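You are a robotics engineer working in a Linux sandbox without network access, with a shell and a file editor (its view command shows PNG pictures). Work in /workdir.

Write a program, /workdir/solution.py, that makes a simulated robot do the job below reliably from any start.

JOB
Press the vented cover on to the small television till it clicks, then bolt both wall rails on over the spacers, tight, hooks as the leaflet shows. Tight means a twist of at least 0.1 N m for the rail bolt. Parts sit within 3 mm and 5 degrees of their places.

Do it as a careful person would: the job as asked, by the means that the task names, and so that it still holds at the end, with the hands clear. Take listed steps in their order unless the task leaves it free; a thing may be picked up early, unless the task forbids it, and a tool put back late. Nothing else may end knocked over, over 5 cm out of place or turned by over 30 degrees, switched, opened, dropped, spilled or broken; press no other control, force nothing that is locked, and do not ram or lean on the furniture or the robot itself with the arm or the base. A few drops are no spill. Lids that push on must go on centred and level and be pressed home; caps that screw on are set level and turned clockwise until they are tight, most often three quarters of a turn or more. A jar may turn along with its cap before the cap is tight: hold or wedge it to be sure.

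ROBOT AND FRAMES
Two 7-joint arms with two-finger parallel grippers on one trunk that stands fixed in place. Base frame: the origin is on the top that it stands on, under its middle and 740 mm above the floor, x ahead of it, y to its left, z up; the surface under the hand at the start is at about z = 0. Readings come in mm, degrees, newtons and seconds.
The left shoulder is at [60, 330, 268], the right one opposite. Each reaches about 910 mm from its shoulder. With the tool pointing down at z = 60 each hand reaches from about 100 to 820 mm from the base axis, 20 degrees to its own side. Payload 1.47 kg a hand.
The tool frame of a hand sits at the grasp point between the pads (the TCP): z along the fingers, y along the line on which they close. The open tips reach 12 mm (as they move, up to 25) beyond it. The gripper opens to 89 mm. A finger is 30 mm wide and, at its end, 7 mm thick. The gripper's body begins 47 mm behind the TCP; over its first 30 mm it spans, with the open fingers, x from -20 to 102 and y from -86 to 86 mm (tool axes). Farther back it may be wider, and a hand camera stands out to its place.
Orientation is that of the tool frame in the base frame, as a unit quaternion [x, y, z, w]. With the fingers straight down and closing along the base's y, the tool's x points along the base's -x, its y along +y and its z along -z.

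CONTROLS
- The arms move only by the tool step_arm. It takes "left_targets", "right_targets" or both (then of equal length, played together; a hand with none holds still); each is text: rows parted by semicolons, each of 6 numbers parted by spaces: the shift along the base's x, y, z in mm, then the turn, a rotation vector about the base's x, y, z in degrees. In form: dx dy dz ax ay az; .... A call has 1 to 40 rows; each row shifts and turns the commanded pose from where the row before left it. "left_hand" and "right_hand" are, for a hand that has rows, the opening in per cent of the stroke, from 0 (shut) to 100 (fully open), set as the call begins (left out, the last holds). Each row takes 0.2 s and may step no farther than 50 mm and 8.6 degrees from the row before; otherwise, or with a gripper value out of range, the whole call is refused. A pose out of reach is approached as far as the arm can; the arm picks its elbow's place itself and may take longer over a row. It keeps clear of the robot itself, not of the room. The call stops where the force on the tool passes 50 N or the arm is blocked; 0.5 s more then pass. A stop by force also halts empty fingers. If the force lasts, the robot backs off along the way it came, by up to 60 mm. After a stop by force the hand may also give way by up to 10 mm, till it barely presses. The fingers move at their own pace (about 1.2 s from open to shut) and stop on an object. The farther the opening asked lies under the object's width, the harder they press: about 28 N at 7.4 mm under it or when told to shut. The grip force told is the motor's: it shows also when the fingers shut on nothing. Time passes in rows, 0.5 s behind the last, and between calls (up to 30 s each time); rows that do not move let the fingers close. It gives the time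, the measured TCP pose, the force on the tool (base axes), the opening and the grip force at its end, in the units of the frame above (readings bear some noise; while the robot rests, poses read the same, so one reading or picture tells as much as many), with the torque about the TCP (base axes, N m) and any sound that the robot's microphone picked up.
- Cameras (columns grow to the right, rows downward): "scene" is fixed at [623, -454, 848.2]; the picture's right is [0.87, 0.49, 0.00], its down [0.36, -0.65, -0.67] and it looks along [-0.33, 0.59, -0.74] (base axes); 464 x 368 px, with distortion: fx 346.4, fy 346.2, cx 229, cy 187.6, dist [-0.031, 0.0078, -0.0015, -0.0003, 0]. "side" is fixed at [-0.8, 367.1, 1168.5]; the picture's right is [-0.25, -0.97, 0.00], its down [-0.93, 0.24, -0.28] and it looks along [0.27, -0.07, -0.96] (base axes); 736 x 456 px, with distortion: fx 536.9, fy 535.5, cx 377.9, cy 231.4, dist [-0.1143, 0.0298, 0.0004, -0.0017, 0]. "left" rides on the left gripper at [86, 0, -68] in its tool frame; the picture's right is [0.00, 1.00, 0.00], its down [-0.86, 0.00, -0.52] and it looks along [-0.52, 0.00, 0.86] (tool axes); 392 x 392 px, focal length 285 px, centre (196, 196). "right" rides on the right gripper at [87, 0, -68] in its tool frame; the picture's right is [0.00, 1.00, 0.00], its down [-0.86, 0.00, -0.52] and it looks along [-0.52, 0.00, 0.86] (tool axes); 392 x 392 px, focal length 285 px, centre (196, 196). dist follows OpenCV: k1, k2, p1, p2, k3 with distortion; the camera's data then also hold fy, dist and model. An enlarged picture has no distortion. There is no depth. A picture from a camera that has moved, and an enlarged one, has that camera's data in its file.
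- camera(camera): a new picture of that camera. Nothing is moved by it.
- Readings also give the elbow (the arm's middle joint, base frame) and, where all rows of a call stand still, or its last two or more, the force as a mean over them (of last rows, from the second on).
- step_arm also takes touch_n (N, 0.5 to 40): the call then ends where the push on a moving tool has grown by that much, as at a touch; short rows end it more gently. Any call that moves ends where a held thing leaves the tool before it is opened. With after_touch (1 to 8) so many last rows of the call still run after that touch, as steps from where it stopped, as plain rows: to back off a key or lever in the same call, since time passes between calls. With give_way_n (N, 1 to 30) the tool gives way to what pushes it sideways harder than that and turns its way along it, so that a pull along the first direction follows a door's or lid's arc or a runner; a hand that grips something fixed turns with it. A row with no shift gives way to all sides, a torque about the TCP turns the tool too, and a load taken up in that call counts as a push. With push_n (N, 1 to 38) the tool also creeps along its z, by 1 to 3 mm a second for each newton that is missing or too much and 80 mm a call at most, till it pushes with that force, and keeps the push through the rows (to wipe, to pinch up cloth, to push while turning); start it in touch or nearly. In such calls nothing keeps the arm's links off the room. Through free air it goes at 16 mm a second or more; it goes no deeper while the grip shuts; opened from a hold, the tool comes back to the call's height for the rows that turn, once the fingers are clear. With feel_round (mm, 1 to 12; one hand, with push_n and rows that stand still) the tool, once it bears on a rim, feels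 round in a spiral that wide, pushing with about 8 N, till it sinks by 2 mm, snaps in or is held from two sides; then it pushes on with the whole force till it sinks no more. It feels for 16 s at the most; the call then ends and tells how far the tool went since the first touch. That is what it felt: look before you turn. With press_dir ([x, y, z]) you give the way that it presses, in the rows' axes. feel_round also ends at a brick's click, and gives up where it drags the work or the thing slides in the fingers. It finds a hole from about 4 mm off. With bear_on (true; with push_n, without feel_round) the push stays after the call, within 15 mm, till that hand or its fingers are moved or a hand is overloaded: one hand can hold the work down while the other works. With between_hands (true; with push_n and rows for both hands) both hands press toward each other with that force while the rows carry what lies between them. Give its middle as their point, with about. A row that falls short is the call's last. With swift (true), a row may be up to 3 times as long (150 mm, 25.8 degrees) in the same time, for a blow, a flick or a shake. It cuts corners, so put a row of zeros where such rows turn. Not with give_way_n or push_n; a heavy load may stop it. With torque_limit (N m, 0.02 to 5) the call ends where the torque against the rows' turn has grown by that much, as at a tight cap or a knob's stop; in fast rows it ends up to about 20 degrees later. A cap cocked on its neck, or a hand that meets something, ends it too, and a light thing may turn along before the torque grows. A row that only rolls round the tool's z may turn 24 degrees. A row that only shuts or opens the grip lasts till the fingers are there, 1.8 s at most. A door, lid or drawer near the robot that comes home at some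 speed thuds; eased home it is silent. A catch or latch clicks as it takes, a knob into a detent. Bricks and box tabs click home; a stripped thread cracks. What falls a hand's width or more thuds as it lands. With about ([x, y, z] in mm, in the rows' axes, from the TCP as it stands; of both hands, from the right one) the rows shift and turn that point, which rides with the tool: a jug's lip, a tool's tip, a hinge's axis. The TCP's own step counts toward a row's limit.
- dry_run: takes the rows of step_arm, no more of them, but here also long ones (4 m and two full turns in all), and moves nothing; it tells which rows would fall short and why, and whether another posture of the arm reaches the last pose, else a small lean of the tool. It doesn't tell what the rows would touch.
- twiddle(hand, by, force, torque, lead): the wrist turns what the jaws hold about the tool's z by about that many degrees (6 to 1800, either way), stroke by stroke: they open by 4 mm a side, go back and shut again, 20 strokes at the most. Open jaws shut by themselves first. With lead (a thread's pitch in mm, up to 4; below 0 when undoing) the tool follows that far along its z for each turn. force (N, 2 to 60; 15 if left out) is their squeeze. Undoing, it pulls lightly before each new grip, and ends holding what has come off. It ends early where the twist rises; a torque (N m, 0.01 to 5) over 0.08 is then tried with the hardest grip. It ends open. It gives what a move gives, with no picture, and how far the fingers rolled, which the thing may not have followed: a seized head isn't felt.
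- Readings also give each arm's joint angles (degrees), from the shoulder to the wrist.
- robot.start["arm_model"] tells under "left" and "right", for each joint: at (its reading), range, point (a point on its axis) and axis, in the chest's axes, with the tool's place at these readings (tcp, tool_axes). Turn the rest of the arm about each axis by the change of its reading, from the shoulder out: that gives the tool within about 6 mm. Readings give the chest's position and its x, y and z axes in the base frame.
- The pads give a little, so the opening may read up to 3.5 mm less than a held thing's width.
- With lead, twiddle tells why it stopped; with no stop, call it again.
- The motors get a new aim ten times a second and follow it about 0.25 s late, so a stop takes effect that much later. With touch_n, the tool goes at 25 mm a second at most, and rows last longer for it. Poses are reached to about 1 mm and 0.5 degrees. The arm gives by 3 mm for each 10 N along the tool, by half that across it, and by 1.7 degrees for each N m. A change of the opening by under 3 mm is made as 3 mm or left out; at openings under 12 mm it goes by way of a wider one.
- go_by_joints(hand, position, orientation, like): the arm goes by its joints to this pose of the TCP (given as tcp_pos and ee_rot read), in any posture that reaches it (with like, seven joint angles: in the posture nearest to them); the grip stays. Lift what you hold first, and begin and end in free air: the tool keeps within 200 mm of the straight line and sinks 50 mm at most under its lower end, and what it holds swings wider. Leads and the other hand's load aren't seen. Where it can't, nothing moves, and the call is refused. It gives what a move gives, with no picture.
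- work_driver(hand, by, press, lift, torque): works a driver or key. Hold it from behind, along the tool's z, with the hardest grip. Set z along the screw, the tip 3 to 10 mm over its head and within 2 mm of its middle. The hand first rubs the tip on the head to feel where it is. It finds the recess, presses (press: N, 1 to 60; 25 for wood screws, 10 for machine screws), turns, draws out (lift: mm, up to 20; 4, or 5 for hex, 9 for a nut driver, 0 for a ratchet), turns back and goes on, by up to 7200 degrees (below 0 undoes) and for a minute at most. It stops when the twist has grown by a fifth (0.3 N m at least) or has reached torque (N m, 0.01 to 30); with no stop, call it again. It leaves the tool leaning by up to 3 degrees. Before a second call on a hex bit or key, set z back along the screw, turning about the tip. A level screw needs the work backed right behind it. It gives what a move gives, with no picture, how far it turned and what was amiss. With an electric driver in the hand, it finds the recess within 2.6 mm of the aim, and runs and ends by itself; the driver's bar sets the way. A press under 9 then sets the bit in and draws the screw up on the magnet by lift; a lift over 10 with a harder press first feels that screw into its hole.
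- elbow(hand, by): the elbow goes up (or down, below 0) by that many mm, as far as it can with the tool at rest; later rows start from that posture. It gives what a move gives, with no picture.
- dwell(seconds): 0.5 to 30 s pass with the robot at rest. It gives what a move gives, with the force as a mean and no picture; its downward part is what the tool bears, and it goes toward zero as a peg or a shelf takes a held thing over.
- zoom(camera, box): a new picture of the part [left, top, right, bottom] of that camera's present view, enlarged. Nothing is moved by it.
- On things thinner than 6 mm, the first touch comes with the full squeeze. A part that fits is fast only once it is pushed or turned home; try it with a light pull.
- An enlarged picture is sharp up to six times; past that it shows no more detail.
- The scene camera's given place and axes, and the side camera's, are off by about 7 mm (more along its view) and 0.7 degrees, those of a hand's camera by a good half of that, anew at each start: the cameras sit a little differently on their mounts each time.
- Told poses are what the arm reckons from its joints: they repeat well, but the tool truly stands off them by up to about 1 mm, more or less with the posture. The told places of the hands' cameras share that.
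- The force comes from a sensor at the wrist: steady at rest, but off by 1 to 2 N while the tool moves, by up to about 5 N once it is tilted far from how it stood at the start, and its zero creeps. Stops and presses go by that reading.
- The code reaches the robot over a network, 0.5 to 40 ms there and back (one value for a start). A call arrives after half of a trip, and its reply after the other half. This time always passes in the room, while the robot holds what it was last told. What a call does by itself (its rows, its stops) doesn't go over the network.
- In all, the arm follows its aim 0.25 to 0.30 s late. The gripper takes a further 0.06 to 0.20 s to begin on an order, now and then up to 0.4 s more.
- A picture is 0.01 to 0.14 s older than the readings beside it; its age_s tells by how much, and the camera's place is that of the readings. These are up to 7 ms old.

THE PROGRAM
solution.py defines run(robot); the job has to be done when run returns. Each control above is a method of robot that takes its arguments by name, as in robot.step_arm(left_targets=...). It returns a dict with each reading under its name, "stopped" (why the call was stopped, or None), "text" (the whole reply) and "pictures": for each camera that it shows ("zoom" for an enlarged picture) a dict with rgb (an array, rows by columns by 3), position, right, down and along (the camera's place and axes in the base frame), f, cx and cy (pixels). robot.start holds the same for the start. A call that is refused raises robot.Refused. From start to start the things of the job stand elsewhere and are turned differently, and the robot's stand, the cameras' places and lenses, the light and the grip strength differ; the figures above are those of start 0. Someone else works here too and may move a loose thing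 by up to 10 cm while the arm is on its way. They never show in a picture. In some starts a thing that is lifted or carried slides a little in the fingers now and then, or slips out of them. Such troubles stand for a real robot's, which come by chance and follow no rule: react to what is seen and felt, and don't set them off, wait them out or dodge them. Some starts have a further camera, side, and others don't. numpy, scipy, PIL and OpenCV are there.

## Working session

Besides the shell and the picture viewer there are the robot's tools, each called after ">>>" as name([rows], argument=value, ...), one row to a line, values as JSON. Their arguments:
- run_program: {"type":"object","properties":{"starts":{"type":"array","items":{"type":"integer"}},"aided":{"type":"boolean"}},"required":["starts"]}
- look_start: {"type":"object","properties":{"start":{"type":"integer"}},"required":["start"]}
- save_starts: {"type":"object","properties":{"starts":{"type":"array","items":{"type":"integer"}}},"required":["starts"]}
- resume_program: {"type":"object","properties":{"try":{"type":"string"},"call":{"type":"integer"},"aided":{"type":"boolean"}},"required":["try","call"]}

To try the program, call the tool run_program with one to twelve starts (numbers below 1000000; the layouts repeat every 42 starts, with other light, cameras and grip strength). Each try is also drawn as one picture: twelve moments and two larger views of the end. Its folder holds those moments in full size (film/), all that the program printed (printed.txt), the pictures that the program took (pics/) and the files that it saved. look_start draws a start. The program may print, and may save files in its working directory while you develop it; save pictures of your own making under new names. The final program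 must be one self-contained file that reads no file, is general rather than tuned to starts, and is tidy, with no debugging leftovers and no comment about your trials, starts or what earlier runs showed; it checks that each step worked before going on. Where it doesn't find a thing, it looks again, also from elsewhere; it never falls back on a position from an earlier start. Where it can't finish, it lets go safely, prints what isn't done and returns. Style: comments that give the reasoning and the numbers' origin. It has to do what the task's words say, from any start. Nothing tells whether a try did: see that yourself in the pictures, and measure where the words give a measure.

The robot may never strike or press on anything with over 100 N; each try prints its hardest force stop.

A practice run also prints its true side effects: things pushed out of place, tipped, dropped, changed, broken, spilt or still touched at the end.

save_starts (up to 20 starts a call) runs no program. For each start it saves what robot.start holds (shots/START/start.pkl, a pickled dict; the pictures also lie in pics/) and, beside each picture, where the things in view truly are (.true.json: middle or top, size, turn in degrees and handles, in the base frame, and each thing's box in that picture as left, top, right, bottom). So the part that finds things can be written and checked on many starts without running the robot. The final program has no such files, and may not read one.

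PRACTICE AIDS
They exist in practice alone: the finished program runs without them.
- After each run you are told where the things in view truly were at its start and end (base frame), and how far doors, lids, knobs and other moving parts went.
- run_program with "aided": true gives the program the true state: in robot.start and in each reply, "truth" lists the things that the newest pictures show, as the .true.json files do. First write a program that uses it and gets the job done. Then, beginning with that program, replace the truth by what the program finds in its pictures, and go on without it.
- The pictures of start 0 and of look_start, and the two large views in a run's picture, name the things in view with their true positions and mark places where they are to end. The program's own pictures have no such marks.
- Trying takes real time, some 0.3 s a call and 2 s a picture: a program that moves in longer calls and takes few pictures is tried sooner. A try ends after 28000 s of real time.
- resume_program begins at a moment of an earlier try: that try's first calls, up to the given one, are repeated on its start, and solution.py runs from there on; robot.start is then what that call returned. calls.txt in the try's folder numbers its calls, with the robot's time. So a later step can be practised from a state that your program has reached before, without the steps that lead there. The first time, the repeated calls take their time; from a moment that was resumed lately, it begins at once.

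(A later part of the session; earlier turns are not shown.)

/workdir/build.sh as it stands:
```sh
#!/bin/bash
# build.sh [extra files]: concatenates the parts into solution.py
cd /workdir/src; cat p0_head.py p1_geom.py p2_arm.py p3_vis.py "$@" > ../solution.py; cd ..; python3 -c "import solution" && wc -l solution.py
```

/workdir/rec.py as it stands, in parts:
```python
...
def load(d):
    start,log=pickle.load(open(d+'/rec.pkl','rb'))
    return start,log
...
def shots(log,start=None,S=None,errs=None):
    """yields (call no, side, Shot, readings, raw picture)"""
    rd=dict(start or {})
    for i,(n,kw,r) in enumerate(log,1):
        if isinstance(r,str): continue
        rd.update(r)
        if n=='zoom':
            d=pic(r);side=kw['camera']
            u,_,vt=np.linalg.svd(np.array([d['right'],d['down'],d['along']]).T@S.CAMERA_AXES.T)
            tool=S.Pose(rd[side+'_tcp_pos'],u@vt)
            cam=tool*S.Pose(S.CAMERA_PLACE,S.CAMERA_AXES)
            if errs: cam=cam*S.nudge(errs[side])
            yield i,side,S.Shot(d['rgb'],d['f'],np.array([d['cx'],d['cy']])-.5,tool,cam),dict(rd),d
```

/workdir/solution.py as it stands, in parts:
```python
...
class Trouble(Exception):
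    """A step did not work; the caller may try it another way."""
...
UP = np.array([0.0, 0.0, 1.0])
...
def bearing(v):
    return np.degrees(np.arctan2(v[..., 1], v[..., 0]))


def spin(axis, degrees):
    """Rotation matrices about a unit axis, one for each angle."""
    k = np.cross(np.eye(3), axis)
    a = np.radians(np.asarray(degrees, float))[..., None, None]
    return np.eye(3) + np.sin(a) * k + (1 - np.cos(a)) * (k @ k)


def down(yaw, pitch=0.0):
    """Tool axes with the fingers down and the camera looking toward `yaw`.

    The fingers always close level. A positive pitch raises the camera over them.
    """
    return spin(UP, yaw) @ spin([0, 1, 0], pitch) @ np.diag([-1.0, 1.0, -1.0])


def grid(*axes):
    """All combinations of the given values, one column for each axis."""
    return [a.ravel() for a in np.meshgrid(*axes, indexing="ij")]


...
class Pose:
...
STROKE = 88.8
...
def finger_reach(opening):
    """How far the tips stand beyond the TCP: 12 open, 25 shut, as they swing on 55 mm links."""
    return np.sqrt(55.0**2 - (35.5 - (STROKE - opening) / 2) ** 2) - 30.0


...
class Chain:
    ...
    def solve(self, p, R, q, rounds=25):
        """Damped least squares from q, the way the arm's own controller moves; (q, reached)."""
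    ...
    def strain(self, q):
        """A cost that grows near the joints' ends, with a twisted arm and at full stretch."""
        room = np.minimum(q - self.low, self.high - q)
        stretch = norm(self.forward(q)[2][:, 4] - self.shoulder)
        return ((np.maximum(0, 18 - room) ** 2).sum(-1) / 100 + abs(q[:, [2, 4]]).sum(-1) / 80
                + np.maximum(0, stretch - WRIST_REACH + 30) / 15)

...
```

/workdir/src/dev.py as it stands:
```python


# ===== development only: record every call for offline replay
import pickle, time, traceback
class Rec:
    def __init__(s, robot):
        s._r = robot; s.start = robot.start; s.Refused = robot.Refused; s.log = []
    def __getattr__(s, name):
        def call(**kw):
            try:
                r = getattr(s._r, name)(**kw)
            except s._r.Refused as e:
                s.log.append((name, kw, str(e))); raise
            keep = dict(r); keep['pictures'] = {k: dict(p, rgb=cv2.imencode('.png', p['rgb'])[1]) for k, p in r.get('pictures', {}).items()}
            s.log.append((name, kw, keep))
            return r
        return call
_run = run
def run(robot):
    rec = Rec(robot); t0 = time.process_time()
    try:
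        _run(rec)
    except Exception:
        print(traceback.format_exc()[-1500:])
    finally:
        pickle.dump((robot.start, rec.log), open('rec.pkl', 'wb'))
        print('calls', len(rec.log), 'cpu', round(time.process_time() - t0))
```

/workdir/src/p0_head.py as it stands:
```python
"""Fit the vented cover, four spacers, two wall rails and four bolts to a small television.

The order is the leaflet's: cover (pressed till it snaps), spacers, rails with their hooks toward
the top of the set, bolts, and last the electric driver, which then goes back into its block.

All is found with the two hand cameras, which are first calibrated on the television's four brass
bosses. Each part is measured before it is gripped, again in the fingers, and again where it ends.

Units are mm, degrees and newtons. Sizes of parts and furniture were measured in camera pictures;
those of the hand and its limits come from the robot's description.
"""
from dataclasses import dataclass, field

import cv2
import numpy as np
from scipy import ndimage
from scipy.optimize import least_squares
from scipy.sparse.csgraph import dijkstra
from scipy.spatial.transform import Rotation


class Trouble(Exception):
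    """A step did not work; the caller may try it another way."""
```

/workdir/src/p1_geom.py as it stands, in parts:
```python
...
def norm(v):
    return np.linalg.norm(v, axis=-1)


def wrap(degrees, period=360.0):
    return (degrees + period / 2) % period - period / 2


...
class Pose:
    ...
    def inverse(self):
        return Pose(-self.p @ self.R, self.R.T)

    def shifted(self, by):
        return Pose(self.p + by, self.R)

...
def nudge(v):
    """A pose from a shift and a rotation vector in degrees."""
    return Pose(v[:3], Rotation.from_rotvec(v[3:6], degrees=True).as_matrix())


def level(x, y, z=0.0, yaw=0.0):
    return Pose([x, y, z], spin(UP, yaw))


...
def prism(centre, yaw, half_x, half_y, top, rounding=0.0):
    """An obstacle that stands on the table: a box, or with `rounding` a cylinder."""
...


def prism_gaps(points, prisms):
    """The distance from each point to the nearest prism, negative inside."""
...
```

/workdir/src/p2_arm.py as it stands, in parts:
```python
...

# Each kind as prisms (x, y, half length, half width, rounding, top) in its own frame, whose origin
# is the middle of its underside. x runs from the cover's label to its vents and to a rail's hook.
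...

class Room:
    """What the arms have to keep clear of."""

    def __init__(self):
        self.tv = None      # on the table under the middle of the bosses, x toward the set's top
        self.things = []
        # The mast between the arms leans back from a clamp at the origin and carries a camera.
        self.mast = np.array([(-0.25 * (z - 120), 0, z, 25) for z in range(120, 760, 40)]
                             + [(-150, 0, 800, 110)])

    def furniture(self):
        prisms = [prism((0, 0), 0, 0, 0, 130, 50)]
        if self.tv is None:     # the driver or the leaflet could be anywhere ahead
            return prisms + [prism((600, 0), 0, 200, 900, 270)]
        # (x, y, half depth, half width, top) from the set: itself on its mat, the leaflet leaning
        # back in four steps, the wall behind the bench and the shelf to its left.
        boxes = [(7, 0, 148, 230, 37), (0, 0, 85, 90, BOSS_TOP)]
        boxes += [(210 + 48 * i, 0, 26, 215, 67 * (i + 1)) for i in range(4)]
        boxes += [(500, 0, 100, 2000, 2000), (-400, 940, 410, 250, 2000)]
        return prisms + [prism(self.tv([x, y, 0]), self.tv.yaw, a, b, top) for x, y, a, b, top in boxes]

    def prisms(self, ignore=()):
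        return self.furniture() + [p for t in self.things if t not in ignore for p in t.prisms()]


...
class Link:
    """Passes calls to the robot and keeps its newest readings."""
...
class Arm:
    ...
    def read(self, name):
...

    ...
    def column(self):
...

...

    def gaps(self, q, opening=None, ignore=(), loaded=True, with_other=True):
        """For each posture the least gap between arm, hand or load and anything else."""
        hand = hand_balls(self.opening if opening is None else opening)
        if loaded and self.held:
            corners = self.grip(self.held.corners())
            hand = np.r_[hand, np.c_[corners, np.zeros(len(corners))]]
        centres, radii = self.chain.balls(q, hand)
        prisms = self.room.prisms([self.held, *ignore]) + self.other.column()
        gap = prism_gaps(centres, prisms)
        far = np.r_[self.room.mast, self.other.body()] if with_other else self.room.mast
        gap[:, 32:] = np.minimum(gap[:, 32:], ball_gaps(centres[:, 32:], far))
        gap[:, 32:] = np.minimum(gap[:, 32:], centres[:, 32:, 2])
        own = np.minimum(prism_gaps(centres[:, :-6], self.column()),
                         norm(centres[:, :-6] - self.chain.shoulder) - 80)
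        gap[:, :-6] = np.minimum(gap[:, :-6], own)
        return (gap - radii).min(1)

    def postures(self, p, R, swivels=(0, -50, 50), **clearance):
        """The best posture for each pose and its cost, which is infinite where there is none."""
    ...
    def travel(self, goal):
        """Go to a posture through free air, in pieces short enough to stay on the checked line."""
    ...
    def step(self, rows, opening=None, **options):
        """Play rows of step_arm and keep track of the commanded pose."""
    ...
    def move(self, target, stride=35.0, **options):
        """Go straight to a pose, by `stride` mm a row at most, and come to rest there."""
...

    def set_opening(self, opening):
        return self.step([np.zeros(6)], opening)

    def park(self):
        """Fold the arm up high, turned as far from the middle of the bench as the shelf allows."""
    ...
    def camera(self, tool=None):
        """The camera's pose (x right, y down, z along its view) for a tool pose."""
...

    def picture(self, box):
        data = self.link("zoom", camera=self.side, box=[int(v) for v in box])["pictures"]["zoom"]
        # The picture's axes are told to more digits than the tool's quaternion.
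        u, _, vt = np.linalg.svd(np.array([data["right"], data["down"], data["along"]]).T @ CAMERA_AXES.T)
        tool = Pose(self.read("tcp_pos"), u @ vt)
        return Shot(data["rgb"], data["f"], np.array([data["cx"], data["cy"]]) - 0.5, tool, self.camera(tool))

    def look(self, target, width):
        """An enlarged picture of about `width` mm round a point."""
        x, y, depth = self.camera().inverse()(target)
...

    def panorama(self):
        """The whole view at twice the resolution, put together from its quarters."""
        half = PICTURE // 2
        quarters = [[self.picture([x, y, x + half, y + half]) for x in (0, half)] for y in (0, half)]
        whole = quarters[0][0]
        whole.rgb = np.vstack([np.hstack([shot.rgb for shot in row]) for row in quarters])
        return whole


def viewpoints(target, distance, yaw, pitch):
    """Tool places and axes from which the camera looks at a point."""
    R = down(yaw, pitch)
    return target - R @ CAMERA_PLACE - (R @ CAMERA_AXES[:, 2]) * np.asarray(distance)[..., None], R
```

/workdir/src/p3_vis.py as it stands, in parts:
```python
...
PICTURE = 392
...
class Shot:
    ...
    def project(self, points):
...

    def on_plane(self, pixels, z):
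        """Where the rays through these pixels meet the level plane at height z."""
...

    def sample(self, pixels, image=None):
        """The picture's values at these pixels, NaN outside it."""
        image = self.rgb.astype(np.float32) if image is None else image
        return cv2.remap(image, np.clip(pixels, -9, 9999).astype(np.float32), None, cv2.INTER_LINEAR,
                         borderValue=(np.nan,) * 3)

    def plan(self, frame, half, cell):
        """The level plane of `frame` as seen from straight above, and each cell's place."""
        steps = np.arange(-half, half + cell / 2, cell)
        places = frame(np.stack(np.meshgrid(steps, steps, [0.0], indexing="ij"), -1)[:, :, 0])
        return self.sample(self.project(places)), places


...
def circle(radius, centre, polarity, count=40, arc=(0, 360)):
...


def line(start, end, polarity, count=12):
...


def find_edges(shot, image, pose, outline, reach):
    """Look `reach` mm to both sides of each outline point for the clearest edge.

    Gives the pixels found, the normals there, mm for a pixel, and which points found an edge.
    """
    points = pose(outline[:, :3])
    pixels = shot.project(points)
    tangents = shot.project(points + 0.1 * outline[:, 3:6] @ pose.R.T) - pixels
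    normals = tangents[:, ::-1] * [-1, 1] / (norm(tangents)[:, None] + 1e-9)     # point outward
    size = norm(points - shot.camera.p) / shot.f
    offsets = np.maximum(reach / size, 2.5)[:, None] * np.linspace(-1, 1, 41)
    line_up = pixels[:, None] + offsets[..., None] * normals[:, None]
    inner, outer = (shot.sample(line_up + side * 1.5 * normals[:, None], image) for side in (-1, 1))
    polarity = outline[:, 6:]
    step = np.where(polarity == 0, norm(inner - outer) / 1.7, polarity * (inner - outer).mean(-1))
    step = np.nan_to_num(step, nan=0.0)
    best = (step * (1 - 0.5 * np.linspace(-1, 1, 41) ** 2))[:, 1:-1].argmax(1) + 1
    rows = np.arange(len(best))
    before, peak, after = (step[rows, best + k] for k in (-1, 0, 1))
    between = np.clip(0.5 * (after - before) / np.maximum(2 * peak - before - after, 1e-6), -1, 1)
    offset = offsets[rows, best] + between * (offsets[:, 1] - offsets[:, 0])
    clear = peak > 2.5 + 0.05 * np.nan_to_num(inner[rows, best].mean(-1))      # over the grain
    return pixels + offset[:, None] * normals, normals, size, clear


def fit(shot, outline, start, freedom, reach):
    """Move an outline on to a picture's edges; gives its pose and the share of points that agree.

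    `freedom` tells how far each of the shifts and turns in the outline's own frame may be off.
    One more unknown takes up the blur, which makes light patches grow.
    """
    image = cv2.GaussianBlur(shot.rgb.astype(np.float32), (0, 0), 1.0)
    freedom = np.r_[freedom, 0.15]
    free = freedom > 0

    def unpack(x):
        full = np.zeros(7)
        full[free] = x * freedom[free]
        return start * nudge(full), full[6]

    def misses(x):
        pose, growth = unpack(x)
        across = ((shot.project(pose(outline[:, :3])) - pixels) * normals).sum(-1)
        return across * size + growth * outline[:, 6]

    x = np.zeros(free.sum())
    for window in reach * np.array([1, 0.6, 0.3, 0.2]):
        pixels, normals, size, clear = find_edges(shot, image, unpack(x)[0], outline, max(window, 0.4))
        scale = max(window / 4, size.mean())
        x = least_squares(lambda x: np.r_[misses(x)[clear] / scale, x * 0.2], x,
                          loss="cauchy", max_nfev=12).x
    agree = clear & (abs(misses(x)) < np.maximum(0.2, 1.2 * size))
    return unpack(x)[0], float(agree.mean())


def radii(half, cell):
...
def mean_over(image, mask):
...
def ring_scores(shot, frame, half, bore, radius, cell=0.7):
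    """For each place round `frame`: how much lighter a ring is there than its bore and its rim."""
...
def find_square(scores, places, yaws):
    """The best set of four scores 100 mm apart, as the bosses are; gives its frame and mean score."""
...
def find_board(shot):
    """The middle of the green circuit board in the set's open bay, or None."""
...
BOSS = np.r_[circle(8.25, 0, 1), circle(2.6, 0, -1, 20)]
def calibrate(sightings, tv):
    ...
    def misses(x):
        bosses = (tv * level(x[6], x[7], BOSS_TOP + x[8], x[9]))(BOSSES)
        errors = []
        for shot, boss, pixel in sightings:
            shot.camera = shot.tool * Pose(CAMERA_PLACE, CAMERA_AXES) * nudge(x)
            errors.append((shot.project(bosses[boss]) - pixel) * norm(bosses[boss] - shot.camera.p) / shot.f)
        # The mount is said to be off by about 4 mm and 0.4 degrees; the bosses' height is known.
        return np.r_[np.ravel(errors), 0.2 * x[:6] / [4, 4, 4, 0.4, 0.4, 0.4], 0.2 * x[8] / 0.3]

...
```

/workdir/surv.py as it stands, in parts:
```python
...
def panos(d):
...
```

View /workdir/v/a.png

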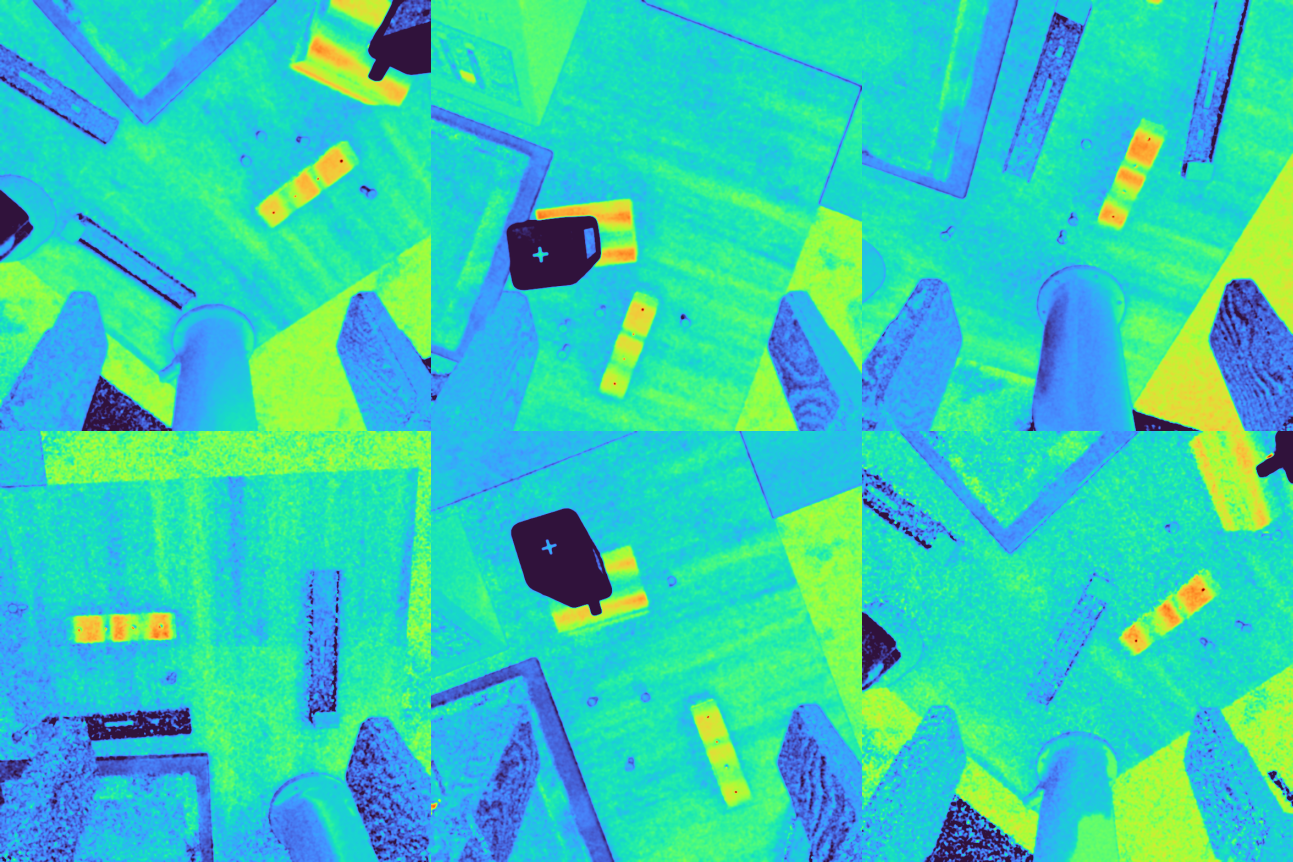

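```bash
cd /workdir/src; python3 - <<'E'
s=open('p2_arm.py').read()
a=s.index("# Each kind as prisms"); b=s.index("class Room:")
s=s[:a]+'''# Each kind as solids (x, y, half length, half width, rounding, bottom, top) in its own frame, whose
# origin is the middle of its underside. x runs from the cover's label to its vents, along a rail
# to its hook and along the blocks. The driver's origin is its tip.
SHAPES = {
    "cover": [(0, 0, 80, 85, 0, 0, 23), (5, 0, 35, 18, 0, 23, 39)],
    "spacer": [(0, 0, 0, 0, 8, 0, 14)],
    "rail": [(0, 0, 100, 17, 0, 0, 12), (90, 0, 10, 15, 0, 0, 26)],
    "bolt": [(0, 0, 0, 0, 3, 0, 22), (0, 0, 0, 0, 5.5, 22, 26)],
    "driver": [(0, 0, 21, 21, 0, 90, 220), (0, 0, 8, 34, 0, 95, 110), (0, 0, 0, 0, 4, 0, 90)],
    "tool block": [(0, 0, 53, 35, 0, 0, 70)],
    "bolt block": [(0, 0, 68, 15, 0, 0, 18)],
}
BOSS_TOP = 55.0
BOSSES = np.array([[-50, -50, 0], [50, -50, 0], [-50, 50, 0], [50, 50, 0]], float)
DRIVER_TOP = 226.0      # as it stands in its block, its tip 6 mm over the bench
TRANSIT_GAP = 20.0


@dataclass(eq=False)
class Thing:
    kind: str
    pose: Pose
    shape: list = None
    fitted: bool = False

    def __post_init__(self):
        self.shape = self.shape or SHAPES[self.kind]

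    def solids(self, count=24):
        """The corners of each of its convex solids, in its own frame."""
        a = (np.arange(count) + 0.5) * 2 * np.pi / count
        round_ = np.c_[np.cos(a), np.sin(a)]
        return [np.unique([(*p, z) for p in np.sign(round_) * (length, width) + rounding * round_ + (x, y)
                           for z in (bottom, top)], axis=0)
                for x, y, length, width, rounding, bottom, top in self.shape]

    def points(self):
        """Its corners and the points half way between them, close enough to test for a collision."""
        return np.concatenate([np.unique((s[:, None] + s).reshape(-1, 3) / 2, axis=0) for s in self.solids(4)])

    def middle(self):
        return self.pose([0, 0, max(solid[-1] for solid in self.shape) / 2])

    def prisms(self):
        if self.pose.tilt > 20:
            corners = self.pose(np.concatenate(self.solids()))
            return [prism(self.middle(), 0, 0, 0, corners[:, 2].max(), norm((corners - self.middle())[:, :2]).max())]
        return [prism(self.pose([x, y, 0]), self.pose.yaw, length, width, self.pose.p[2] + top, rounding)
                for x, y, length, width, rounding, _, top in self.shape]


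'''+s[b:]
s=s.replace("self.held.corners()","self.held.points()")
s=s.replace('''    def prisms(self, ignore=()):''','''    def on_bench(self, points, margin=0.0):
        """Which of these points are over the bench top, which is 1210 mm wide, the set midway."""
        x, y, _ = np.moveaxis(self.tv.inverse()(points), -1, 0)
        return (abs(y) < 605 - margin) & (x < 360 - margin) & (points[..., 0] > -40 + margin)

    def prisms(self, ignore=()):''')
a=s.index("        quarters = [[self.picture")
b=s.index("def viewpoints")
s=s[:a]+'''        shots = [self.picture([x, y, x + half, y + half]) for y in (0, half) for x in (0, half)]
        # Each quarter has an exposure of its own, so match them along their seams.
        a, b, c, d = (shot.rgb for shot in shots)
        upper = np.hstack([a, b * a[:, -2:].sum() / b[:, :2].sum()])
        lower = np.hstack([c, d * c[:, -2:].sum() / d[:, :2].sum()])
        return replace(shots[0], rgb=np.vstack([upper, lower * upper[-2:].sum() / lower[:2].sum()]))


'''+s[b:]
s=s.replace('''        return Shot(data["rgb"], data["f"], np.array([data["cx"], data["cy"]]) - 0.5, tool, self.camera(tool))''','''        centre = np.array([data["cx"], data["cy"]]) - 0.5       # told for pixel corners
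        return Shot(data["rgb"].astype(np.float32), data["f"], centre, tool, self.camera(tool))''')
open('p2_arm.py','w').write(s)
s=open('p0_head.py').read().replace("dataclass, field","dataclass, field, replace"); open('p0_head.py','w').write(s)
s=open('p3_vis.py').read()
s=s.replace("image = self.rgb.astype(np.float32) if image is None else image","image = self.rgb if image is None else image")
s=s.replace("shot.rgb.astype(np.float32), (0, 0), 1.0","shot.rgb, (0, 0), 1.0")
s=s.replace('''    def plan(self, frame, half, cell):''','''    def plan(self, frame, half, cell, image=None):''').replace("return self.sample(self.project(places)), places","return self.sample(self.project(places), image), places")
s=s.replace('''    def sample(self''','''    def pixel_size(self, points):
        return norm(points - self.camera.p) / self.f

    def shows(self, points, border=3):
        pixels = self.project(points)
        return ((pixels > border) & (pixels < len(self.rgb) - 1 - border)).all(-1)

    def sample(self''')
s=s.replace("size = norm(points - shot.camera.p) / shot.f","size = shot.pixel_size(points)").replace("* norm(bosses[boss] - shot.camera.p) / shot.f","* shot.pixel_size(bosses[boss])")
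open('p3_vis.py','w').write(s)
s=open('../rec.py').read().replace("S.Shot(d['rgb'],","S.Shot(d['rgb'].astype(np.float32),"); open('../rec.py','w').write(s)
E
cat > p4_bench.py <<'E'
# ----------------------------------------------------------------------- finding loose things

def hulls(shot, thing):
    """The outline of each solid of a thing as this camera sees it: (own corners, pixels)."""
    for solid in thing.solids():
        pixels = shot.project(thing.pose(solid)).astype(np.float32)
        order = cv2.convexHull(pixels, clockwise=True, returnPoints=False)[:, 0]
        yield solid[order], pixels[order]


def stencil(shot, thing):
    mask = np.zeros(shot.rgb.shape[:2], np.uint8)
    for _, pixels in hulls(shot, thing):
        cv2.fillConvexPoly(mask, np.round(np.clip(pixels, -2000, 3000) * 8).astype(np.int32), 1, shift=3)
    return mask > 0


def silhouette(shot, thing, spacing):
    """The outline of a thing against the bench, as a light patch."""
    parts = list(hulls(shot, thing))
    edges = []
    for corners, own in parts:
        for start, end in zip(corners, np.roll(corners, -1, 0)):
            inset = (end - start) / (2 * (count := int(norm(end - start) / spacing) + 1))
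            for edge in line(start + inset, end - inset * 0.99, 1, count):
                pixel = shot.project(thing.pose(edge[:3])).tolist()
                if all(other is own or cv2.pointPolygonTest(other, pixel, False) < 0 for _, other in parts):
                    edges.append(edge)
    return np.array(edges)


def centroid(mask):
    return np.argwhere(mask).mean(0)[::-1]


def lying(kind, yaw):
    """The pose of a toppled spacer or bolt at the origin, its top end toward `yaw`."""
    tilt, height = {"spacer": (90.0, 8.0), "bolt": (83.5, 3.0)}[kind]   # a bolt rests on head and tip
    return level(0, 0, height, yaw) * nudge([0, 0, 0, 0, tilt, 0])


class BenchView:
    """A picture of the bench, in which parts are told from the wood by their colour.

    Wood has log(red / blue) of about 0.6, in shadow too; black, white and steel parts lie some
    0.4 under that whatever the camera's colour cast. `strange` is 0 on wood and 1 on such parts.
    """

    def __init__(self, shot, room):
        self.shot, self.room = shot, room
        self.logs = np.log(cv2.GaussianBlur(shot.rgb, (0, 0), 1.0) + 6)
        warmth = self.logs[..., 0] - self.logs[..., 2]
        self.ground = shot.on_plane(np.moveaxis(np.indices(warmth.shape)[::-1], 0, -1), 0)
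        bench = room.on_bench(self.ground)
        usual = np.clip(np.percentile(warmth[bench], 85), 0.4, 0.9) if bench.any() else 0.6
        wood = (bench & (abs(warmth - usual) < 0.25)).astype(np.float32)
        # The varnish pales where a lamp is mirrored in it, so compare with the wood close by.
        window = (len(warmth) // 5,) * 2
        nearby = (cv2.blur(warmth * wood, window) + 0.02 * (usual - 0.05)) / (cv2.blur(wood, window) + 0.02)
        self.strange = np.clip((nearby - warmth) / 0.38, 0, 1).astype(np.float32)
        yellow = 2 * self.logs[..., 1] - self.logs[..., 0] - self.logs[..., 2]
        self.yellow = (yellow - np.median(yellow[wood > 0] if wood.any() else 0)) * (self.strange < 0.5)

    def is_gone(self, thing):
        """True where bare wood shows in the place of a thing."""
        if thing.kind not in ("cover", "spacer", "rail", "bolt", "other") or not self.shot.shows(thing.middle(), 12):
            return False
        mask = stencil(self.shot, thing)
        return mask.any() and self.strange[mask].mean() < 0.25

    def refine(self, thing, reach):
        """Fit a thing's outline, leaving it on the bench; gives the pose and how well it agrees."""
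        small = thing.kind in ("spacer", "bolt")
        shot = replace(self.shot, rgb=np.dstack([60 * self.strange] * 3))
        frame = level(*thing.middle()[:2])
        own = frame.inverse() * thing.pose
        outline = silhouette(shot, thing, 1.5 if small else 5)
        outline[:, :3], outline[:, 3:6] = own(outline[:, :3]), outline[:, 3:6] @ own.R.T
        turn = 0 if small and thing.pose.tilt < 20 else 10
        pose, agreement = fit(shot, outline, frame, [reach, reach, 0, 0, 0, turn], reach, slack=0.5 if small else 1.5)
        return pose * own, agreement / max(shot.shows(thing.pose(own.inverse()(outline[:, :3]))).mean(), 0.5)

    def rectangles(self, image, length, width, least, turns):
        """Places where a rectangle is higher in `image` than a band round it, the best first."""
        cell = 3.0
        middle = self.shot.on_plane([len(image) / 2] * 2, 12)
        half = cell * int(min(520, 0.9 * norm(middle - self.shot.camera.p)) / cell)
        view, places = self.shot.plan(level(*middle), half, cell, image.astype(np.float32))
        known = np.isfinite(view)
        steps = np.arange(-42, 43) * cell
        best, best_yaw = np.zeros(view.shape), np.zeros(view.shape)
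        for yaw in np.arange(0, turns, 3):
            c, s = np.cos(np.radians(yaw)), np.sin(np.radians(yaw))
            out = np.maximum(abs(steps[:, None] * c + steps * s) - length / 2, abs(steps * c - steps[:, None] * s) - width / 2)
            score = (mean_over(np.where(known, view, 0), out < -2)
                     - mean_over(np.where(known, view, 0.5 * least), (out > 3) & (out < 12)))
            best_yaw[score > best], best = yaw, np.maximum(best, score)
        best *= self.room.on_bench(places) & (prism_gaps(places, self.room.furniture()) > 0)
        while best.max() > least:
            at = np.unravel_index(best.argmax(), best.shape)
            yield level(*places[at][:2], 0, best_yaw[at])
            u, v, _ = np.moveaxis(level(*places[at], best_yaw[at]).inverse()(places), -1, 0)
            best[(abs(u) < length) & (abs(v) < width)] = 0

    def lightness(self, pose, x, z, half):
        """The mean log brightness of a small level patch of a thing."""
        view, _ = self.shot.plan(pose * level(x, 0, z), half, 1.0, self.logs)
        return view.mean() if np.isfinite(view).all() else np.nan

    def covers(self):
        """The cover; of its four possible turns the right one has the pale label at x = -58."""
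        for pose in self.rectangles(self.strange, 165, 165, 0.55, 90):
            turns = [pose * level(0, 0, 0, yaw) for yaw in (0, 90, 180, 270)]
            labels = np.array([self.lightness(turn, -56, 23, 8) for turn in turns])
            if np.isfinite(labels).all() and labels.max() > np.sort(labels)[-2] + 0.15:
                pose, agreement = self.refine(Thing("cover", turns[labels.argmax()]), 14)
                if agreement > 0.55:
                    yield Thing("cover", pose)

    def rails(self):
        """The rails; the end with the steel hook is the lighter one."""
        for pose in self.rectangles(self.strange, 200, 36, 0.55, 180):
            turns = [pose, pose * level(0, 0, 0, 180)]
            hooks = np.array([self.lightness(turn, 90, 26, 5) for turn in turns])
            if abs(hooks[0] - hooks[1]) > 0.2:
                pose, agreement = self.refine(Thing("rail", turns[hooks.argmax()]), 9)
                if agreement > 0.55:
                    yield Thing("rail", pose)

    def bolt_blocks(self):
        """The bolts' wooden block: yellower than the bench, with four dark holes 34 mm apart."""
        for pose in self.rectangles(self.yellow, 134, 30, 0.03, 180):
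            view, _ = self.shot.plan(pose * level(0, 0, 18), 60, 1.0, self.logs[..., 0])
            holes = [np.median(patch) - patch.min() for patch in (view[i:i + 19, 51:70] for i in (0, 34, 68, 102))]
            if np.sum(np.array(holes) > 0.3) >= 3:
                yield Thing("bolt block", pose)

    def drivers(self):
        """The electric driver, by the white cross on its blue top, and the block it stands in."""
        blue = (self.logs[..., 2] - self.logs[..., 0] > 0.55) & (self.logs[..., 2] - self.logs[..., 1] > 0.33)
        marks, _ = ndimage.label(ndimage.binary_fill_holes(blue) & ~blue)
        for mark in np.flatnonzero(np.bincount(marks.ravel())[1:] > 20) + 1:
            points = self.shot.on_plane(np.argwhere(marks == mark)[:, ::-1], DRIVER_TOP)
            middle = points.mean(0)
            arms = (points - middle) @ [1, 1j, 0]
            fourfold = (arms**4).sum() / (abs(arms) ** 4).sum()
            round_it = self.shot.sample(self.shot.project(middle + circle(14, 0, 0)[None, :, :3]), blue.astype(np.float32))
            if 4 < abs(arms).max() < 11 and abs(fourfold) > 0.3 and round_it.mean() > 0.9:
                # The block's long side faces the one who works here.
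                yaw = wrap(np.degrees(np.angle(fourfold)) / 4, 90) + 90
                yield Thing("driver", level(*middle[:2], DRIVER_TOP - 220, yaw))

    def patches(self):
        """Strange patches with wood all round them: (mask, middle, area in square mm)."""
        labels, _ = ndimage.label(ndimage.binary_fill_holes(self.strange > 0.5) if False else self.strange > 0.5)
        rim = np.r_[labels[0], labels[-1], labels[:, 0], labels[:, -1]]
        for label in np.setdiff1d(np.flatnonzero(np.bincount(labels.ravel()) > 25), np.r_[0, rim]):
            mask = ndimage.binary_fill_holes(labels == label)
            middle = self.shot.on_plane(centroid(mask), 12)
            if self.room.on_bench(middle, 5) and prism_gaps(middle, self.room.furniture()) > 0:
                yield mask, middle, mask.sum() * self.shot.pixel_size(middle) ** 2

    def identify(self, mask):
        """The spacer or bolt, standing or lying, whose silhouette covers a patch best, and how well."""
        guesses = [Thing(kind, level(0, 0)) for kind in ("spacer", "bolt")]
        guesses += [Thing("spacer", lying("spacer", yaw)) for yaw in range(0, 180, 10)]
        guesses += [Thing("bolt", lying("bolt", yaw)) for yaw in range(0, 360, 10)]
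        aim, scores = centroid(mask), []
        for guess in guesses:
            z = guess.middle()[2]
            guess.pose = guess.pose.shifted(self.shot.on_plane(aim, z) - guess.middle())
            guess.pose = guess.pose.shifted(self.shot.on_plane(aim, z) - self.shot.on_plane(centroid(stencil(self.shot, guess)), z))
            drawn = stencil(self.shot, guess)
            scores.append((drawn & mask).sum() / (drawn | mask).sum())
        return guesses[np.argmax(scores)], np.array(scores)


E
python3 - <<'E'
s=open('/workdir/src/p3_vis.py').read()
s=s.replace("def fit(shot, outline, start, freedom, reach):","def fit(shot, outline, start, freedom, reach, slack=0.2):").replace("np.maximum(0.2, 1.2 * size)","np.maximum(slack, 1.2 * size)").replace("max(window, 0.4)","max(window, 2 * slack)").replace("scale = max(window / 4, size.mean())","scale = max(window / 4, size.mean(), slack / 2)")
open('/workdir/src/p3_vis.py','w').write(s)
s=open('/workdir/src/p4_bench.py').read().replace("ndimage.binary_fill_holes(self.strange > 0.5) if False else ","");open('/workdir/src/p4_bench.py','w').write(s)
E
cd ..; sed -i 's/p3_vis.py/p3_vis.py p4_bench.py/' build.sh; ./build.sh x_collect.py dev.py
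cat > truths.py <<'E'
import json,glob,numpy as np
KIND={'rail spacer':'spacer','rail bolt':'bolt','short wall rail':'rail','vented cover':'cover','electric cross screwdriver':'driver'}
def truths(s):
    out=[]
    for k in {s%42,s%42+42,s%42+84}:
      for f in glob.glob(f'/workdir/shots/{k}/pics/*.true.json'):
        for t in json.load(open(f))['things']:
            if t['name'] in KIND and not any(o[0]==KIND[t['name']] and np.hypot(*(o[1]-t['centre'][:2]))<5 for o in out): out.append((KIND[t['name']],np.array(t['centre'][:2]),t['yaw']))
    return out
E
cat > /tmp/det.py <<'E'
import sys; sys.path.insert(0,'/workdir')
from surv import *
from truths import truths
import time
for d in sorted(glob.glob('runs/014_*'))[:int(sys.argv[1])]:
    st,tv,P=panos(d); room=Room(); room.tv=tv; T=truths(int(d.split('start')[1])); print(d)
    def rep(t):
        c=[(norm(t.middle()[:2]-x[1]),x) for x in T if x[0]==t.kind]
        if not c or min(c,key=lambda a:a[0])[0]>15: return f'{t.kind}?{t.middle()[:2].round()}{t.pose.yaw:.0f}'
        e,x=min(c,key=lambda a:a[0])
        return f'{t.kind[0]}{e:.1f}'+(f'/{wrap(t.pose.yaw-x[2]-(90 if t.kind!="driver" else 180)):.1f}' if t.kind in('rail','cover','driver') else '')+('L' if t.pose.tilt>20 else '')
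    for side,shot,rd in P:
        t0=time.time(); v=BenchView(shot,room); o=[rep(t) for f in(v.covers,v.rails,v.bolt_blocks,v.drivers) for t in f()]; t1=time.time()
        for m,c,a in v.patches():
            if 60<a<520:
                t,sc=v.identify(m); o.append(rep(t)+f'({sc.max():.2f})')
            elif a<60: o.append(f'tiny{a:.0f}')
        print('  ',side[0],*o,f'[{t1-t0:.1f} {time.time()-t1:.1f}s]')
E
python3 /tmp/det.py 10
```

```text
959 solution.py
runs/014_start11
   r r3.1/-0.3 bolt block?[ 307. -214.]0 bolt?[ 295. -157.]0(0.89) bolt?[ 164. -250.]0(0.89) b1.3(0.83) [0.9 0.4s]
   r r2.0/0.7 bolt block?[546. -37.]135 bolt block?[ 309. -214.]0 b0.3(0.87) bolt?[ 294. -157.]0(0.87) [0.9 0.3s]
   r [0.9 0.0s]
   l c1.5/0.0 s1.0(0.89) s0.9(0.91) s1.2(0.93) [0.9 0.4s]
   l c1.2/-0.2 s2.2(0.89) tiny22 tiny20 tiny26 tiny15 s1.7L(0.92) s1.5(0.95) [0.9 0.5s]
   l [0.8 0.1s]
runs/014_start14
   r bolt block?[ 257. -316.]0 b0.2(0.89) b0.9(0.90) b0.8(0.87) b0.3(0.90) [0.9 0.5s]
   r r0.9/0.4 r2.2/-0.2 bolt block?[ 261. -317.]0 d0.9/-0.5 b0.4(0.90) [0.9 0.1s]
   r s1.7(0.95) b1.5(0.90) [0.9 0.3s]
   l c0.4/-0.4 s0.5(0.95) [0.9 0.1s]
   l s0.7(0.95) s0.3(0.91) s0.4(0.91) [0.9 0.4s]
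   l s1.0(0.97) [0.9 0.2s]
runs/014_start18
   r r3.7/0.6 bolt block?[ 306. -515.]0 b4.8(0.89) b5.5(0.86) b3.7(0.86) [0.9 0.4s]
   r bolt block?[ 309. -516.]0 bolt block?[ 510. -360.]129 d1.1/0.7 b0.7(0.81) b1.1(0.83) b1.5(0.87) b1.5(0.82) [0.9 0.5s]
   r r3.6/0.3 s1.8(0.97) [0.9 0.2s]
   l c1.1/-0.3 [0.9 0.0s]
   l c1.1/-0.3 bolt block?[366. 515.]108 bolt?[687. 153.]0(0.34) tiny48 spacer?[679. 144.]50(0.35) s1.2L(0.83) s1.3L(0.82) s0.7(0.87) [0.9 0.7s]
   l r0.4/-0.1 s1.5(0.90) [0.9 0.2s]
runs/014_start23
   r r4.6/0.1 bolt block?[ 308. -214.]0 b2.2(0.91) b1.1(0.89) b0.7(0.87) b1.1(0.90) [0.8 0.6s]
   r r1.1/-0.3 bolt block?[ 308. -215.]0 bolt block?[494. -23.]129 d1.0/0.2 b0.9(0.87) [0.8 0.1s]
   r s0.6(0.94) b3.5(0.42) b0.9(0.79) [0.8 0.5s]
   l c0.6/-0.6 s0.6(0.96) s0.5(0.97) s1.6(0.96) [0.9 0.4s]
   l tiny46 s1.0(0.96) s0.8(0.94) s1.1(0.92) [0.9 0.5s]
   l s0.3(0.97) [0.9 0.3s]
runs/014_start28
   r r1.5/-0.0 bolt block?[ 309. -315.]0 b0.3(0.86) b0.5(0.90) b0.9(0.91) [0.9 0.4s]
   r bolt block?[ 308. -315.]0 d0.9/1.0 b0.2(0.85) b0.1(0.88) b0.3(0.86) b0.8(0.88) [0.9 0.5s]
   r r0.7/0.2 s0.8(0.90) [0.9 0.2s]
   l c0.2/-0.2 s1.4(0.92) s2.3(0.91) [0.9 0.3s]
   l s1.1(0.94) tiny60 s0.3(0.94) s0.4(0.92) [0.9 0.5s]
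   l s0.4(0.95) [0.9 0.2s]
runs/014_start3
   r r1.4/-0.4 r1.7/-0.4 bolt block?[ 311. -615.]0 b0.8(0.90) b1.4(0.93) [0.9 0.3s]
   r r1.2/-0.3 r0.3/-0.4 bolt block?[ 541. -534.]114 bolt block?[ 559. -480.]21 bolt block?[ 310. -615.]0 bolt block?[ 451. -558.]12 d0.2/-0.2 b1.0(0.89) b1.1(0.85) [0.9 0.3s]
   r [0.9 0.0s]
   l c2.0/-0.5 s3.0(0.91) s2.8(0.92) [0.9 0.3s]
   l c0.7/-0.4 s1.3(0.90) s0.6(0.93) s1.2(0.93) s0.7(0.95) [0.9 0.5s]
   l [0.9 0.0s]
runs/014_start35
   r r0.5/0.1 bolt block?[ 309. -216.]0 b0.3(0.95) b1.5(0.82) b0.8(0.89) b1.1(0.87) [0.9 0.5s]
   r bolt block?[ 309. -216.]0 bolt block?[ 492. -129.]75 d0.3/-0.4 b1.1(0.90) b0.2(0.84) b0.6(0.88) b0.5(0.95) [0.9 0.5s]
   r r2.3/-0.6 [0.9 0.2s]
   l c0.3/0.2 [0.9 0.1s]
   l tiny51 s0.7(0.88) s0.3(0.88) s1.0(0.91) s0.9(0.92) [0.9 0.5s]
   l r3.3/-0.6 [0.9 0.1s]
runs/014_start38
   r r3.3/-0.2 bolt block?[ 311. -615.]0 b0.9(0.86) b0.6(0.88) b0.6(0.86) [0.9 0.4s]
   r r2.3/-0.0 bolt block?[ 554. -536.]153 bolt block?[ 494. -428.]129 bolt block?[ 563. -434.]42 bolt block?[ 311. -614.]0 driver?[ 537. -513.]93 b0.6(0.82) b0.7(0.78) b1.1(0.87) b0.5(0.86) [0.9 0.5s]
   r s2.3(0.96) [0.9 0.2s]
   l c0.9/0.1 s0.3(0.91) s0.5L(0.91) [0.9 0.4s]
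   l tiny40 s1.3(0.93) s1.0(0.95) s1.7(0.94) [1.0 0.4s]
   l s1.5(0.89) [0.9 0.2s]
runs/014_start39
   r r0.8/-0.0 r0.8/-0.0 bolt block?[ 307. -216.]0 b1.4(0.88) b1.3(0.90) b1.0(0.86) b0.2(0.89) [0.9 0.5s]
   r r0.7/0.2 bolt block?[522. -24.]123 bolt block?[ 309. -216.]0 d1.4/-0.0 b0.9(0.95) b0.7(0.89) b1.4(0.91) b1.5(0.90) [0.9 0.5s]
   r [0.9 0.0s]
   l c0.3/0.1 s0.4(0.94) s0.6(0.96) s1.0(0.96) [0.9 0.4s]
   l s0.4(0.94) s1.2(0.92) s1.0(0.94) [1.0 0.4s]
   l s0.7L(0.95) [1.0 0.2s]
runs/014_start5
   r r4.8/0.2 bolt block?[ 285. -211.]174 b0.7(0.94) b1.6(0.95) b1.0(0.95) b1.0(0.88) [0.9 0.5s]
   r bolt block?[ 311. -213.]0 bolt block?[ 449. -102.]114 d0.3/0.3 b0.7(0.84) b0.4(0.95) b0.6(0.89) b0.7(0.88) [0.9 0.5s]
   r r5.2/0.5 [1.0 0.1s]
   l c1.5/0.5 tiny52 s0.5(0.96) s1.4(0.95) s1.6(0.97) [0.9 0.4s]
   l c1.2/0.5 tiny25 s1.0(0.94) s1.8(0.94) s0.5(0.95) s1.5(0.92) [0.9 0.6s]
   l r4.8/0.5 [0.9 0.3s]
```

```bash
cd /workdir/src; python3 - <<'E'
s=open('p2_arm.py').read()
s=s.replace('''    "rail": [(0, 0, 100, 17, 0, 0, 12), (90, 0, 10, 15, 0, 0, 26)],
''','''    "rail": [(0, 0, 100, 16.9, 0, 0, 2), (0, -16, 99.9, 1, 0, 0.1, 12), (0, 16, 99.9, 1, 0, 0.1, 12),
             (90, 0, 10, 15, 0, 24, 26), (99, 0, 0.9, 14.9, 0, 1, 25)],
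''')
s=s.replace('''        self.things = []
''','''        self.things = []
        self.surveyed = False
''')
s=s.replace('''        boxes += [(500, 0, 100, 2000, 2000), (-400, 940, 410, 250, 2000)]
''','''        boxes += [(500, 0, 100, 2000, 2000), (-400, 940, 410, 250, 2000)]
        if not self.surveyed:   # the driver could stand anywhere beside it
            boxes += [(200, side * 450, 160, 180, 230) for side in (-1, 1)]
''')
s=s.replace('''    def gaps(self, q, opening=None, ignore=(), loaded=True, with_other=True):
        """For each posture the least gap between arm, hand or load and anything else."""
''','''    def gaps(self, q, opening=None, ignore=(), snug=False, with_other=True):
        """For each posture the least gap between arm, hand or load and anything else.

        With `snug` the hand is at work: its load may touch, and the fingers' gaps count fourfold.
        """
''').replace("if loaded and self.held:","if self.held and not snug:")
s=s.replace('''        return (gap - radii).min(1)
''','''        gap -= radii
        gap[:, :32] *= 4 if snug else 1
        return gap.min(1)
''')
s=s.replace('''    def set_opening(self, opening):''','''    def settle(self, target):
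        """Go to a pose and trim what friction in the joints leaves, which is up to 0.7 mm."""
        self.move(target)
        for _ in range(4):
            miss = target.p - self.pose.p
            if norm(miss[:2]) < 0.3:
                break
            self.step([[*(0.8 * miss), 0, 0, 0], np.zeros(6)])

    def rise(self, height, **options):
        return self.move(self.aim.shifted(height * UP), **options)

    def set_opening(self, opening):''')
open('p2_arm.py','w').write(s)

s=open('p3_vis.py').read()
s=s.replace('''def find_edges(''','''def oblong(x, half_x, half_y, z, polarity, spacing=3.0):
    """The sides of a rectangle on the x axis, without its corners, which may be rounded."""
    corners = np.array([(x + i * half_x, j * half_y, z) for i, j in ((1, -1), (1, 1), (-1, 1), (-1, -1))])
    return np.concatenate([line(0.8 * a + 0.2 * b, 0.2 * a + 0.8 * b, polarity, int(0.6 * norm(b - a) / spacing) + 2)
                           for a, b in zip(corners, np.roll(corners, -1, 0))])


def find_edges(''')
open('p3_vis.py','w').write(s)

s=open('p4_bench.py').read()
s=s.replace('''        outline[:, :3], outline''','''        if thing.kind == "rail":    # wood shows through the slots
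            outline = np.r_[outline, rail_slots(-1)]
        outline[:, :3], outline''')
s=s.replace('''def centroid(mask):''','''def rail_slots(polarity):
    return np.concatenate([oblong(x, half, 3.7, 1.5, polarity) for x, half in ((-50, 6), (0, 20), (50, 6))])


def centroid(mask):''')
a=s.index("            view, _ = self.shot.plan(pose * level(0, 0, 18)"); b=s.index("    def drivers")
s=s[:a]+'''            light, _ = self.shot.plan(pose * level(0, 0, 18), 70, 1.0, self.logs[..., 0])
            r = radii(7, 1.0)
            pits = np.nan_to_num(ndimage.minimum_filter(light, footprint=(r > 5.5) & (r < 7)) - light)
            if sum(pits[i:i + 17, 64:77].max() > 0.25 for i in (11, 45, 79, 113)) >= 3:
                yield Thing("bolt block", pose)

'''+s[b:]
s=s.replace('''        return guesses[np.argmax(scores)], np.array(scores)''','''        return guesses[np.argmax(scores)], max(scores)''')
s=s.replace('''            scores.append((drawn & mask).sum() / (drawn | mask).sum())
''','''            # Things stand until they are upset, and seen from afar a spacer looks alike either way.
            scores.append((drawn & mask).sum() / (drawn | mask).sum() + 0.03 * (guess.pose.tilt < 20))
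''')
s=s.rstrip()+'''

    def things(self):
        """All that is recognised here; what else lies clear of the rest is an obstacle."""
        found = [*self.covers(), *self.rails(), *self.bolt_blocks(), *self.drivers()]
        taken = np.zeros(self.strange.shape, bool)
        for thing in found + [t for t in self.room.things if t.kind in ("driver", "tool block")]:
            taken |= stencil(self.shot, thing)
        for mask, middle, area in self.patches():
            if taken[mask].mean() > 0.2 or area < 60:
                continue
            thing, overlap = self.identify(mask) if area < 520 else (None, 0)
            if overlap < 0.72:
                points = self.shot.on_plane(np.argwhere(mask)[:, ::-1], 12)[:, :2]
                (x, y), (length, width), yaw = cv2.minAreaRect(points.astype(np.float32))
                if max(length, width) > 260 or min(length, width) > 60:
                    continue
                thing = Thing("other", level(x, y, 0, yaw), [(0, 0, length / 2, width / 2, 0, 0, 32)])
            found.append(thing)
        return found


'''
open('p4_bench.py','w').write(s)
E
cat > p5_job.py <<'E'
# -------------------------------------------------------------------------------------- the job

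NEEDED = {"cover": 1, "spacer": 4, "rail": 2, "bolt": 4, "driver": 1}
# Height of each part's underside once it is in its place; a bolt first rests on its thread, 5 mm high.
SEAT = {"cover": 36.5, "spacer": BOSS_TOP, "rail": 69.0, "bolt": 54.0}


def note(*a):
    pass


@dataclass
class Grasp:
    arm: Arm
    thing: Thing
    tool: Pose          # in the thing's frame
    width: float
    opening: float
    q: np.ndarray = None


def grips(thing):
    """The ways to take a thing: (tool pose in its frame, width held, opening, cost).

    The fingers close level, but may lean about that line where the hand has no room upright.
    """
    pitches = [0, 10, -10, 20, -20, 30, -30, 40, -40]
    # Turns of the hand, places along x, width, opening, and the height of the fingers' lowest
    # corner: as low as lets them stay clear of the cover or the rail once the part is in its place.
    ways = {
        "cover": [((0, 180), (0,), 36, 54, 25.0), ((90, 270), (5,), 70, 84, 25.0)],
        "spacer": [(range(0, 360, 15), (0,), 16, 28, 6.0)],
        "rail": [((0, 180), (0, -25, 25, -50), 34, 42, 2.0)],
        "bolt": [(range(0, 360, 15), (0,), 11, 24, 18.5)],
        # The red end of the direction bar, at +y, would hide the bit from the camera.
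        "driver": [((0, 90, 180), (0,), 42, 64, 157.0)],
    }[thing.kind]
    for rank, (yaws, places, width, opening, low) in enumerate(ways):
        for yaw, x, pitch in zip(*grid(yaws, places, pitches[:1] if thing.kind == "driver" else pitches)):
            R = down(yaw, pitch)
            # A leaning pad is a V that points down, so hold a small part close to its corner.
            inset = max(4, 15 - abs(pitch) / 2) if width < 20 else 15
            on_pad = [-np.sign(pitch) * (15 - inset), 0, finger_reach(width)]
            height = low + inset * abs(np.sin(np.radians(pitch)))
            cost = rank + abs(x) / 25 + abs(pitch) / 8 + (pitch < 0) * abs(pitch) / 25
            yield Pose([x, 0, height] - R @ on_pad, R), width, opening, cost


def seat_options(kind, seat):
    """The poses that will do for a part; round ones have their x along the camera's view."""
    turns = {"spacer": range(0, 360, 30), "bolt": (0, 180), "driver": range(0, 360, 30)}.get(kind, (0,))
    return [seat * level(0, 0, 0, yaw) for yaw in turns]


def stack(poses):
    return np.array([pose.p for pose in poses]), np.array([pose.R for pose in poses])


class Job:
    def __init__(self, robot):
        self.link, self.room = Link(robot), Room()
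        self.arms = [Arm(self.link, side, self.room) for side in ("right", "left")]
        self.arms[0].other, self.arms[1].other = self.arms[::-1]
        self.lookouts = None
        self.lost_at = None

    # Looking round

    def go(self, arm, q):
        arm.other.park()
        arm.travel(q)

    def view(self, arms, target, distance, turns=range(0, 360, 30), pitches=(20, 0)):
        """Point a camera at a place; `turns` count from the line from the arm's base to it."""
        best = (np.inf, None, None)
        for arm in arms:
            turn, pitch = grid(turns, pitches)
            yaw = bearing(target - arm.base) + turn
            q, costs = arm.postures(*viewpoints(target, distance, yaw, pitch))
            costs += abs(pitch - pitches[0]) / 20 + abs(q - arm.q).max(1) / 200 + 2 * arm.parked
            if costs.min() < best[0]:
                best = (costs.min(), arm, q[costs.argmin()])
        if best[1] is None:
            raise Trouble("no camera can be brought there")
        self.go(*best[1:])
        return best[1]

    def find_tv(self):
        """Find the set by its circuit board and bosses, from high over the bench."""
        arm = self.arms[0]
        for y in (0, -150, 120):
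            self.view([arm], np.array([350.0, y, 0]), 640, (150, 180, 210), (31, 20))
            board = find_board(arm.picture([0, 0, PICTURE, PICTURE]))
            if board is not None:
                frame = level(*board[:2], BOSS_TOP)
                # The set lies as in the leaflet's view from above, its foot toward the robot.
                square, score = find_square(*ring_scores(arm.look(frame.p, 230), frame, 110, 2.6, 8.25), range(-30, 31))
                if score > 0.4:
                    self.room.tv = square * level(0, 0, -BOSS_TOP)
                    arm.other.parked = False
                    return
        raise Trouble("the television was not found")

    def calibrate(self, arm):
        """Look at the bosses from all round; the camera's mounting error is what makes the views agree."""
        top, shots = self.room.tv([0, 0, BOSS_TOP]), []
        for turn, pitch, distance, aside in [
                (330, 25, 250, 60), (280, 0, 190, 0), (240, 20, 280, -80), (180, -12, 200, 0),
                (180, 10, 260, 80), (130, 25, 200, 0), (90, -5, 260, -70), (30, 15, 200, 0)]:
            target = top + spin(UP, bearing(top - arm.base) + turn) @ [0, aside, 0]
            try:
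                self.view([arm], target, distance, [turn], (pitch, pitch / 2, 0))
            except Trouble:
                continue
            shots.append(arm.look(top, 190))
        for reach in (4.0, 1.5):
            sightings = []
            for shot in shots:
                square = self.room.tv * level(0, 0, BOSS_TOP)
                if reach > 2:
                    square, _ = find_square(*ring_scores(shot, square, 85, 2.6, 8.25), range(-3, 4))
                for i, boss in enumerate(BOSSES):
                    pose, agreement = fit(shot, BOSS, square * Pose(boss), [3, 3, 0, 0, 0, 0], reach)
                    if agreement > 0.6:
                        sightings.append((shot, i, shot.project(pose.p)))
            if len(sightings) < 14:
                raise Trouble(f"the {arm.side} camera does not see the bosses")
            arm.camera_error, self.room.tv, spread = calibrate(sightings, self.room.tv)
        note("cal", arm.side, len(sightings), self.room.tv.p.round(1), round(spread, 2))
        if spread > 1.0:    # the arm's own errors leave up to 0.4 mm
            raise Trouble(f"the {arm.side} camera's views do not agree")

    def loose(self, kind):
        return [t for t in self.room.things if t.kind == kind and not t.fitted]

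    def scan(self, shot):
        """Bring the list of things up to date with a picture of the bench."""
        view, things = BenchView(shot, self.room), self.room.things
        held = [arm.held for arm in self.arms]
        things[:] = [t for t in things if t.fitted or t in held or not view.is_gone(t)]
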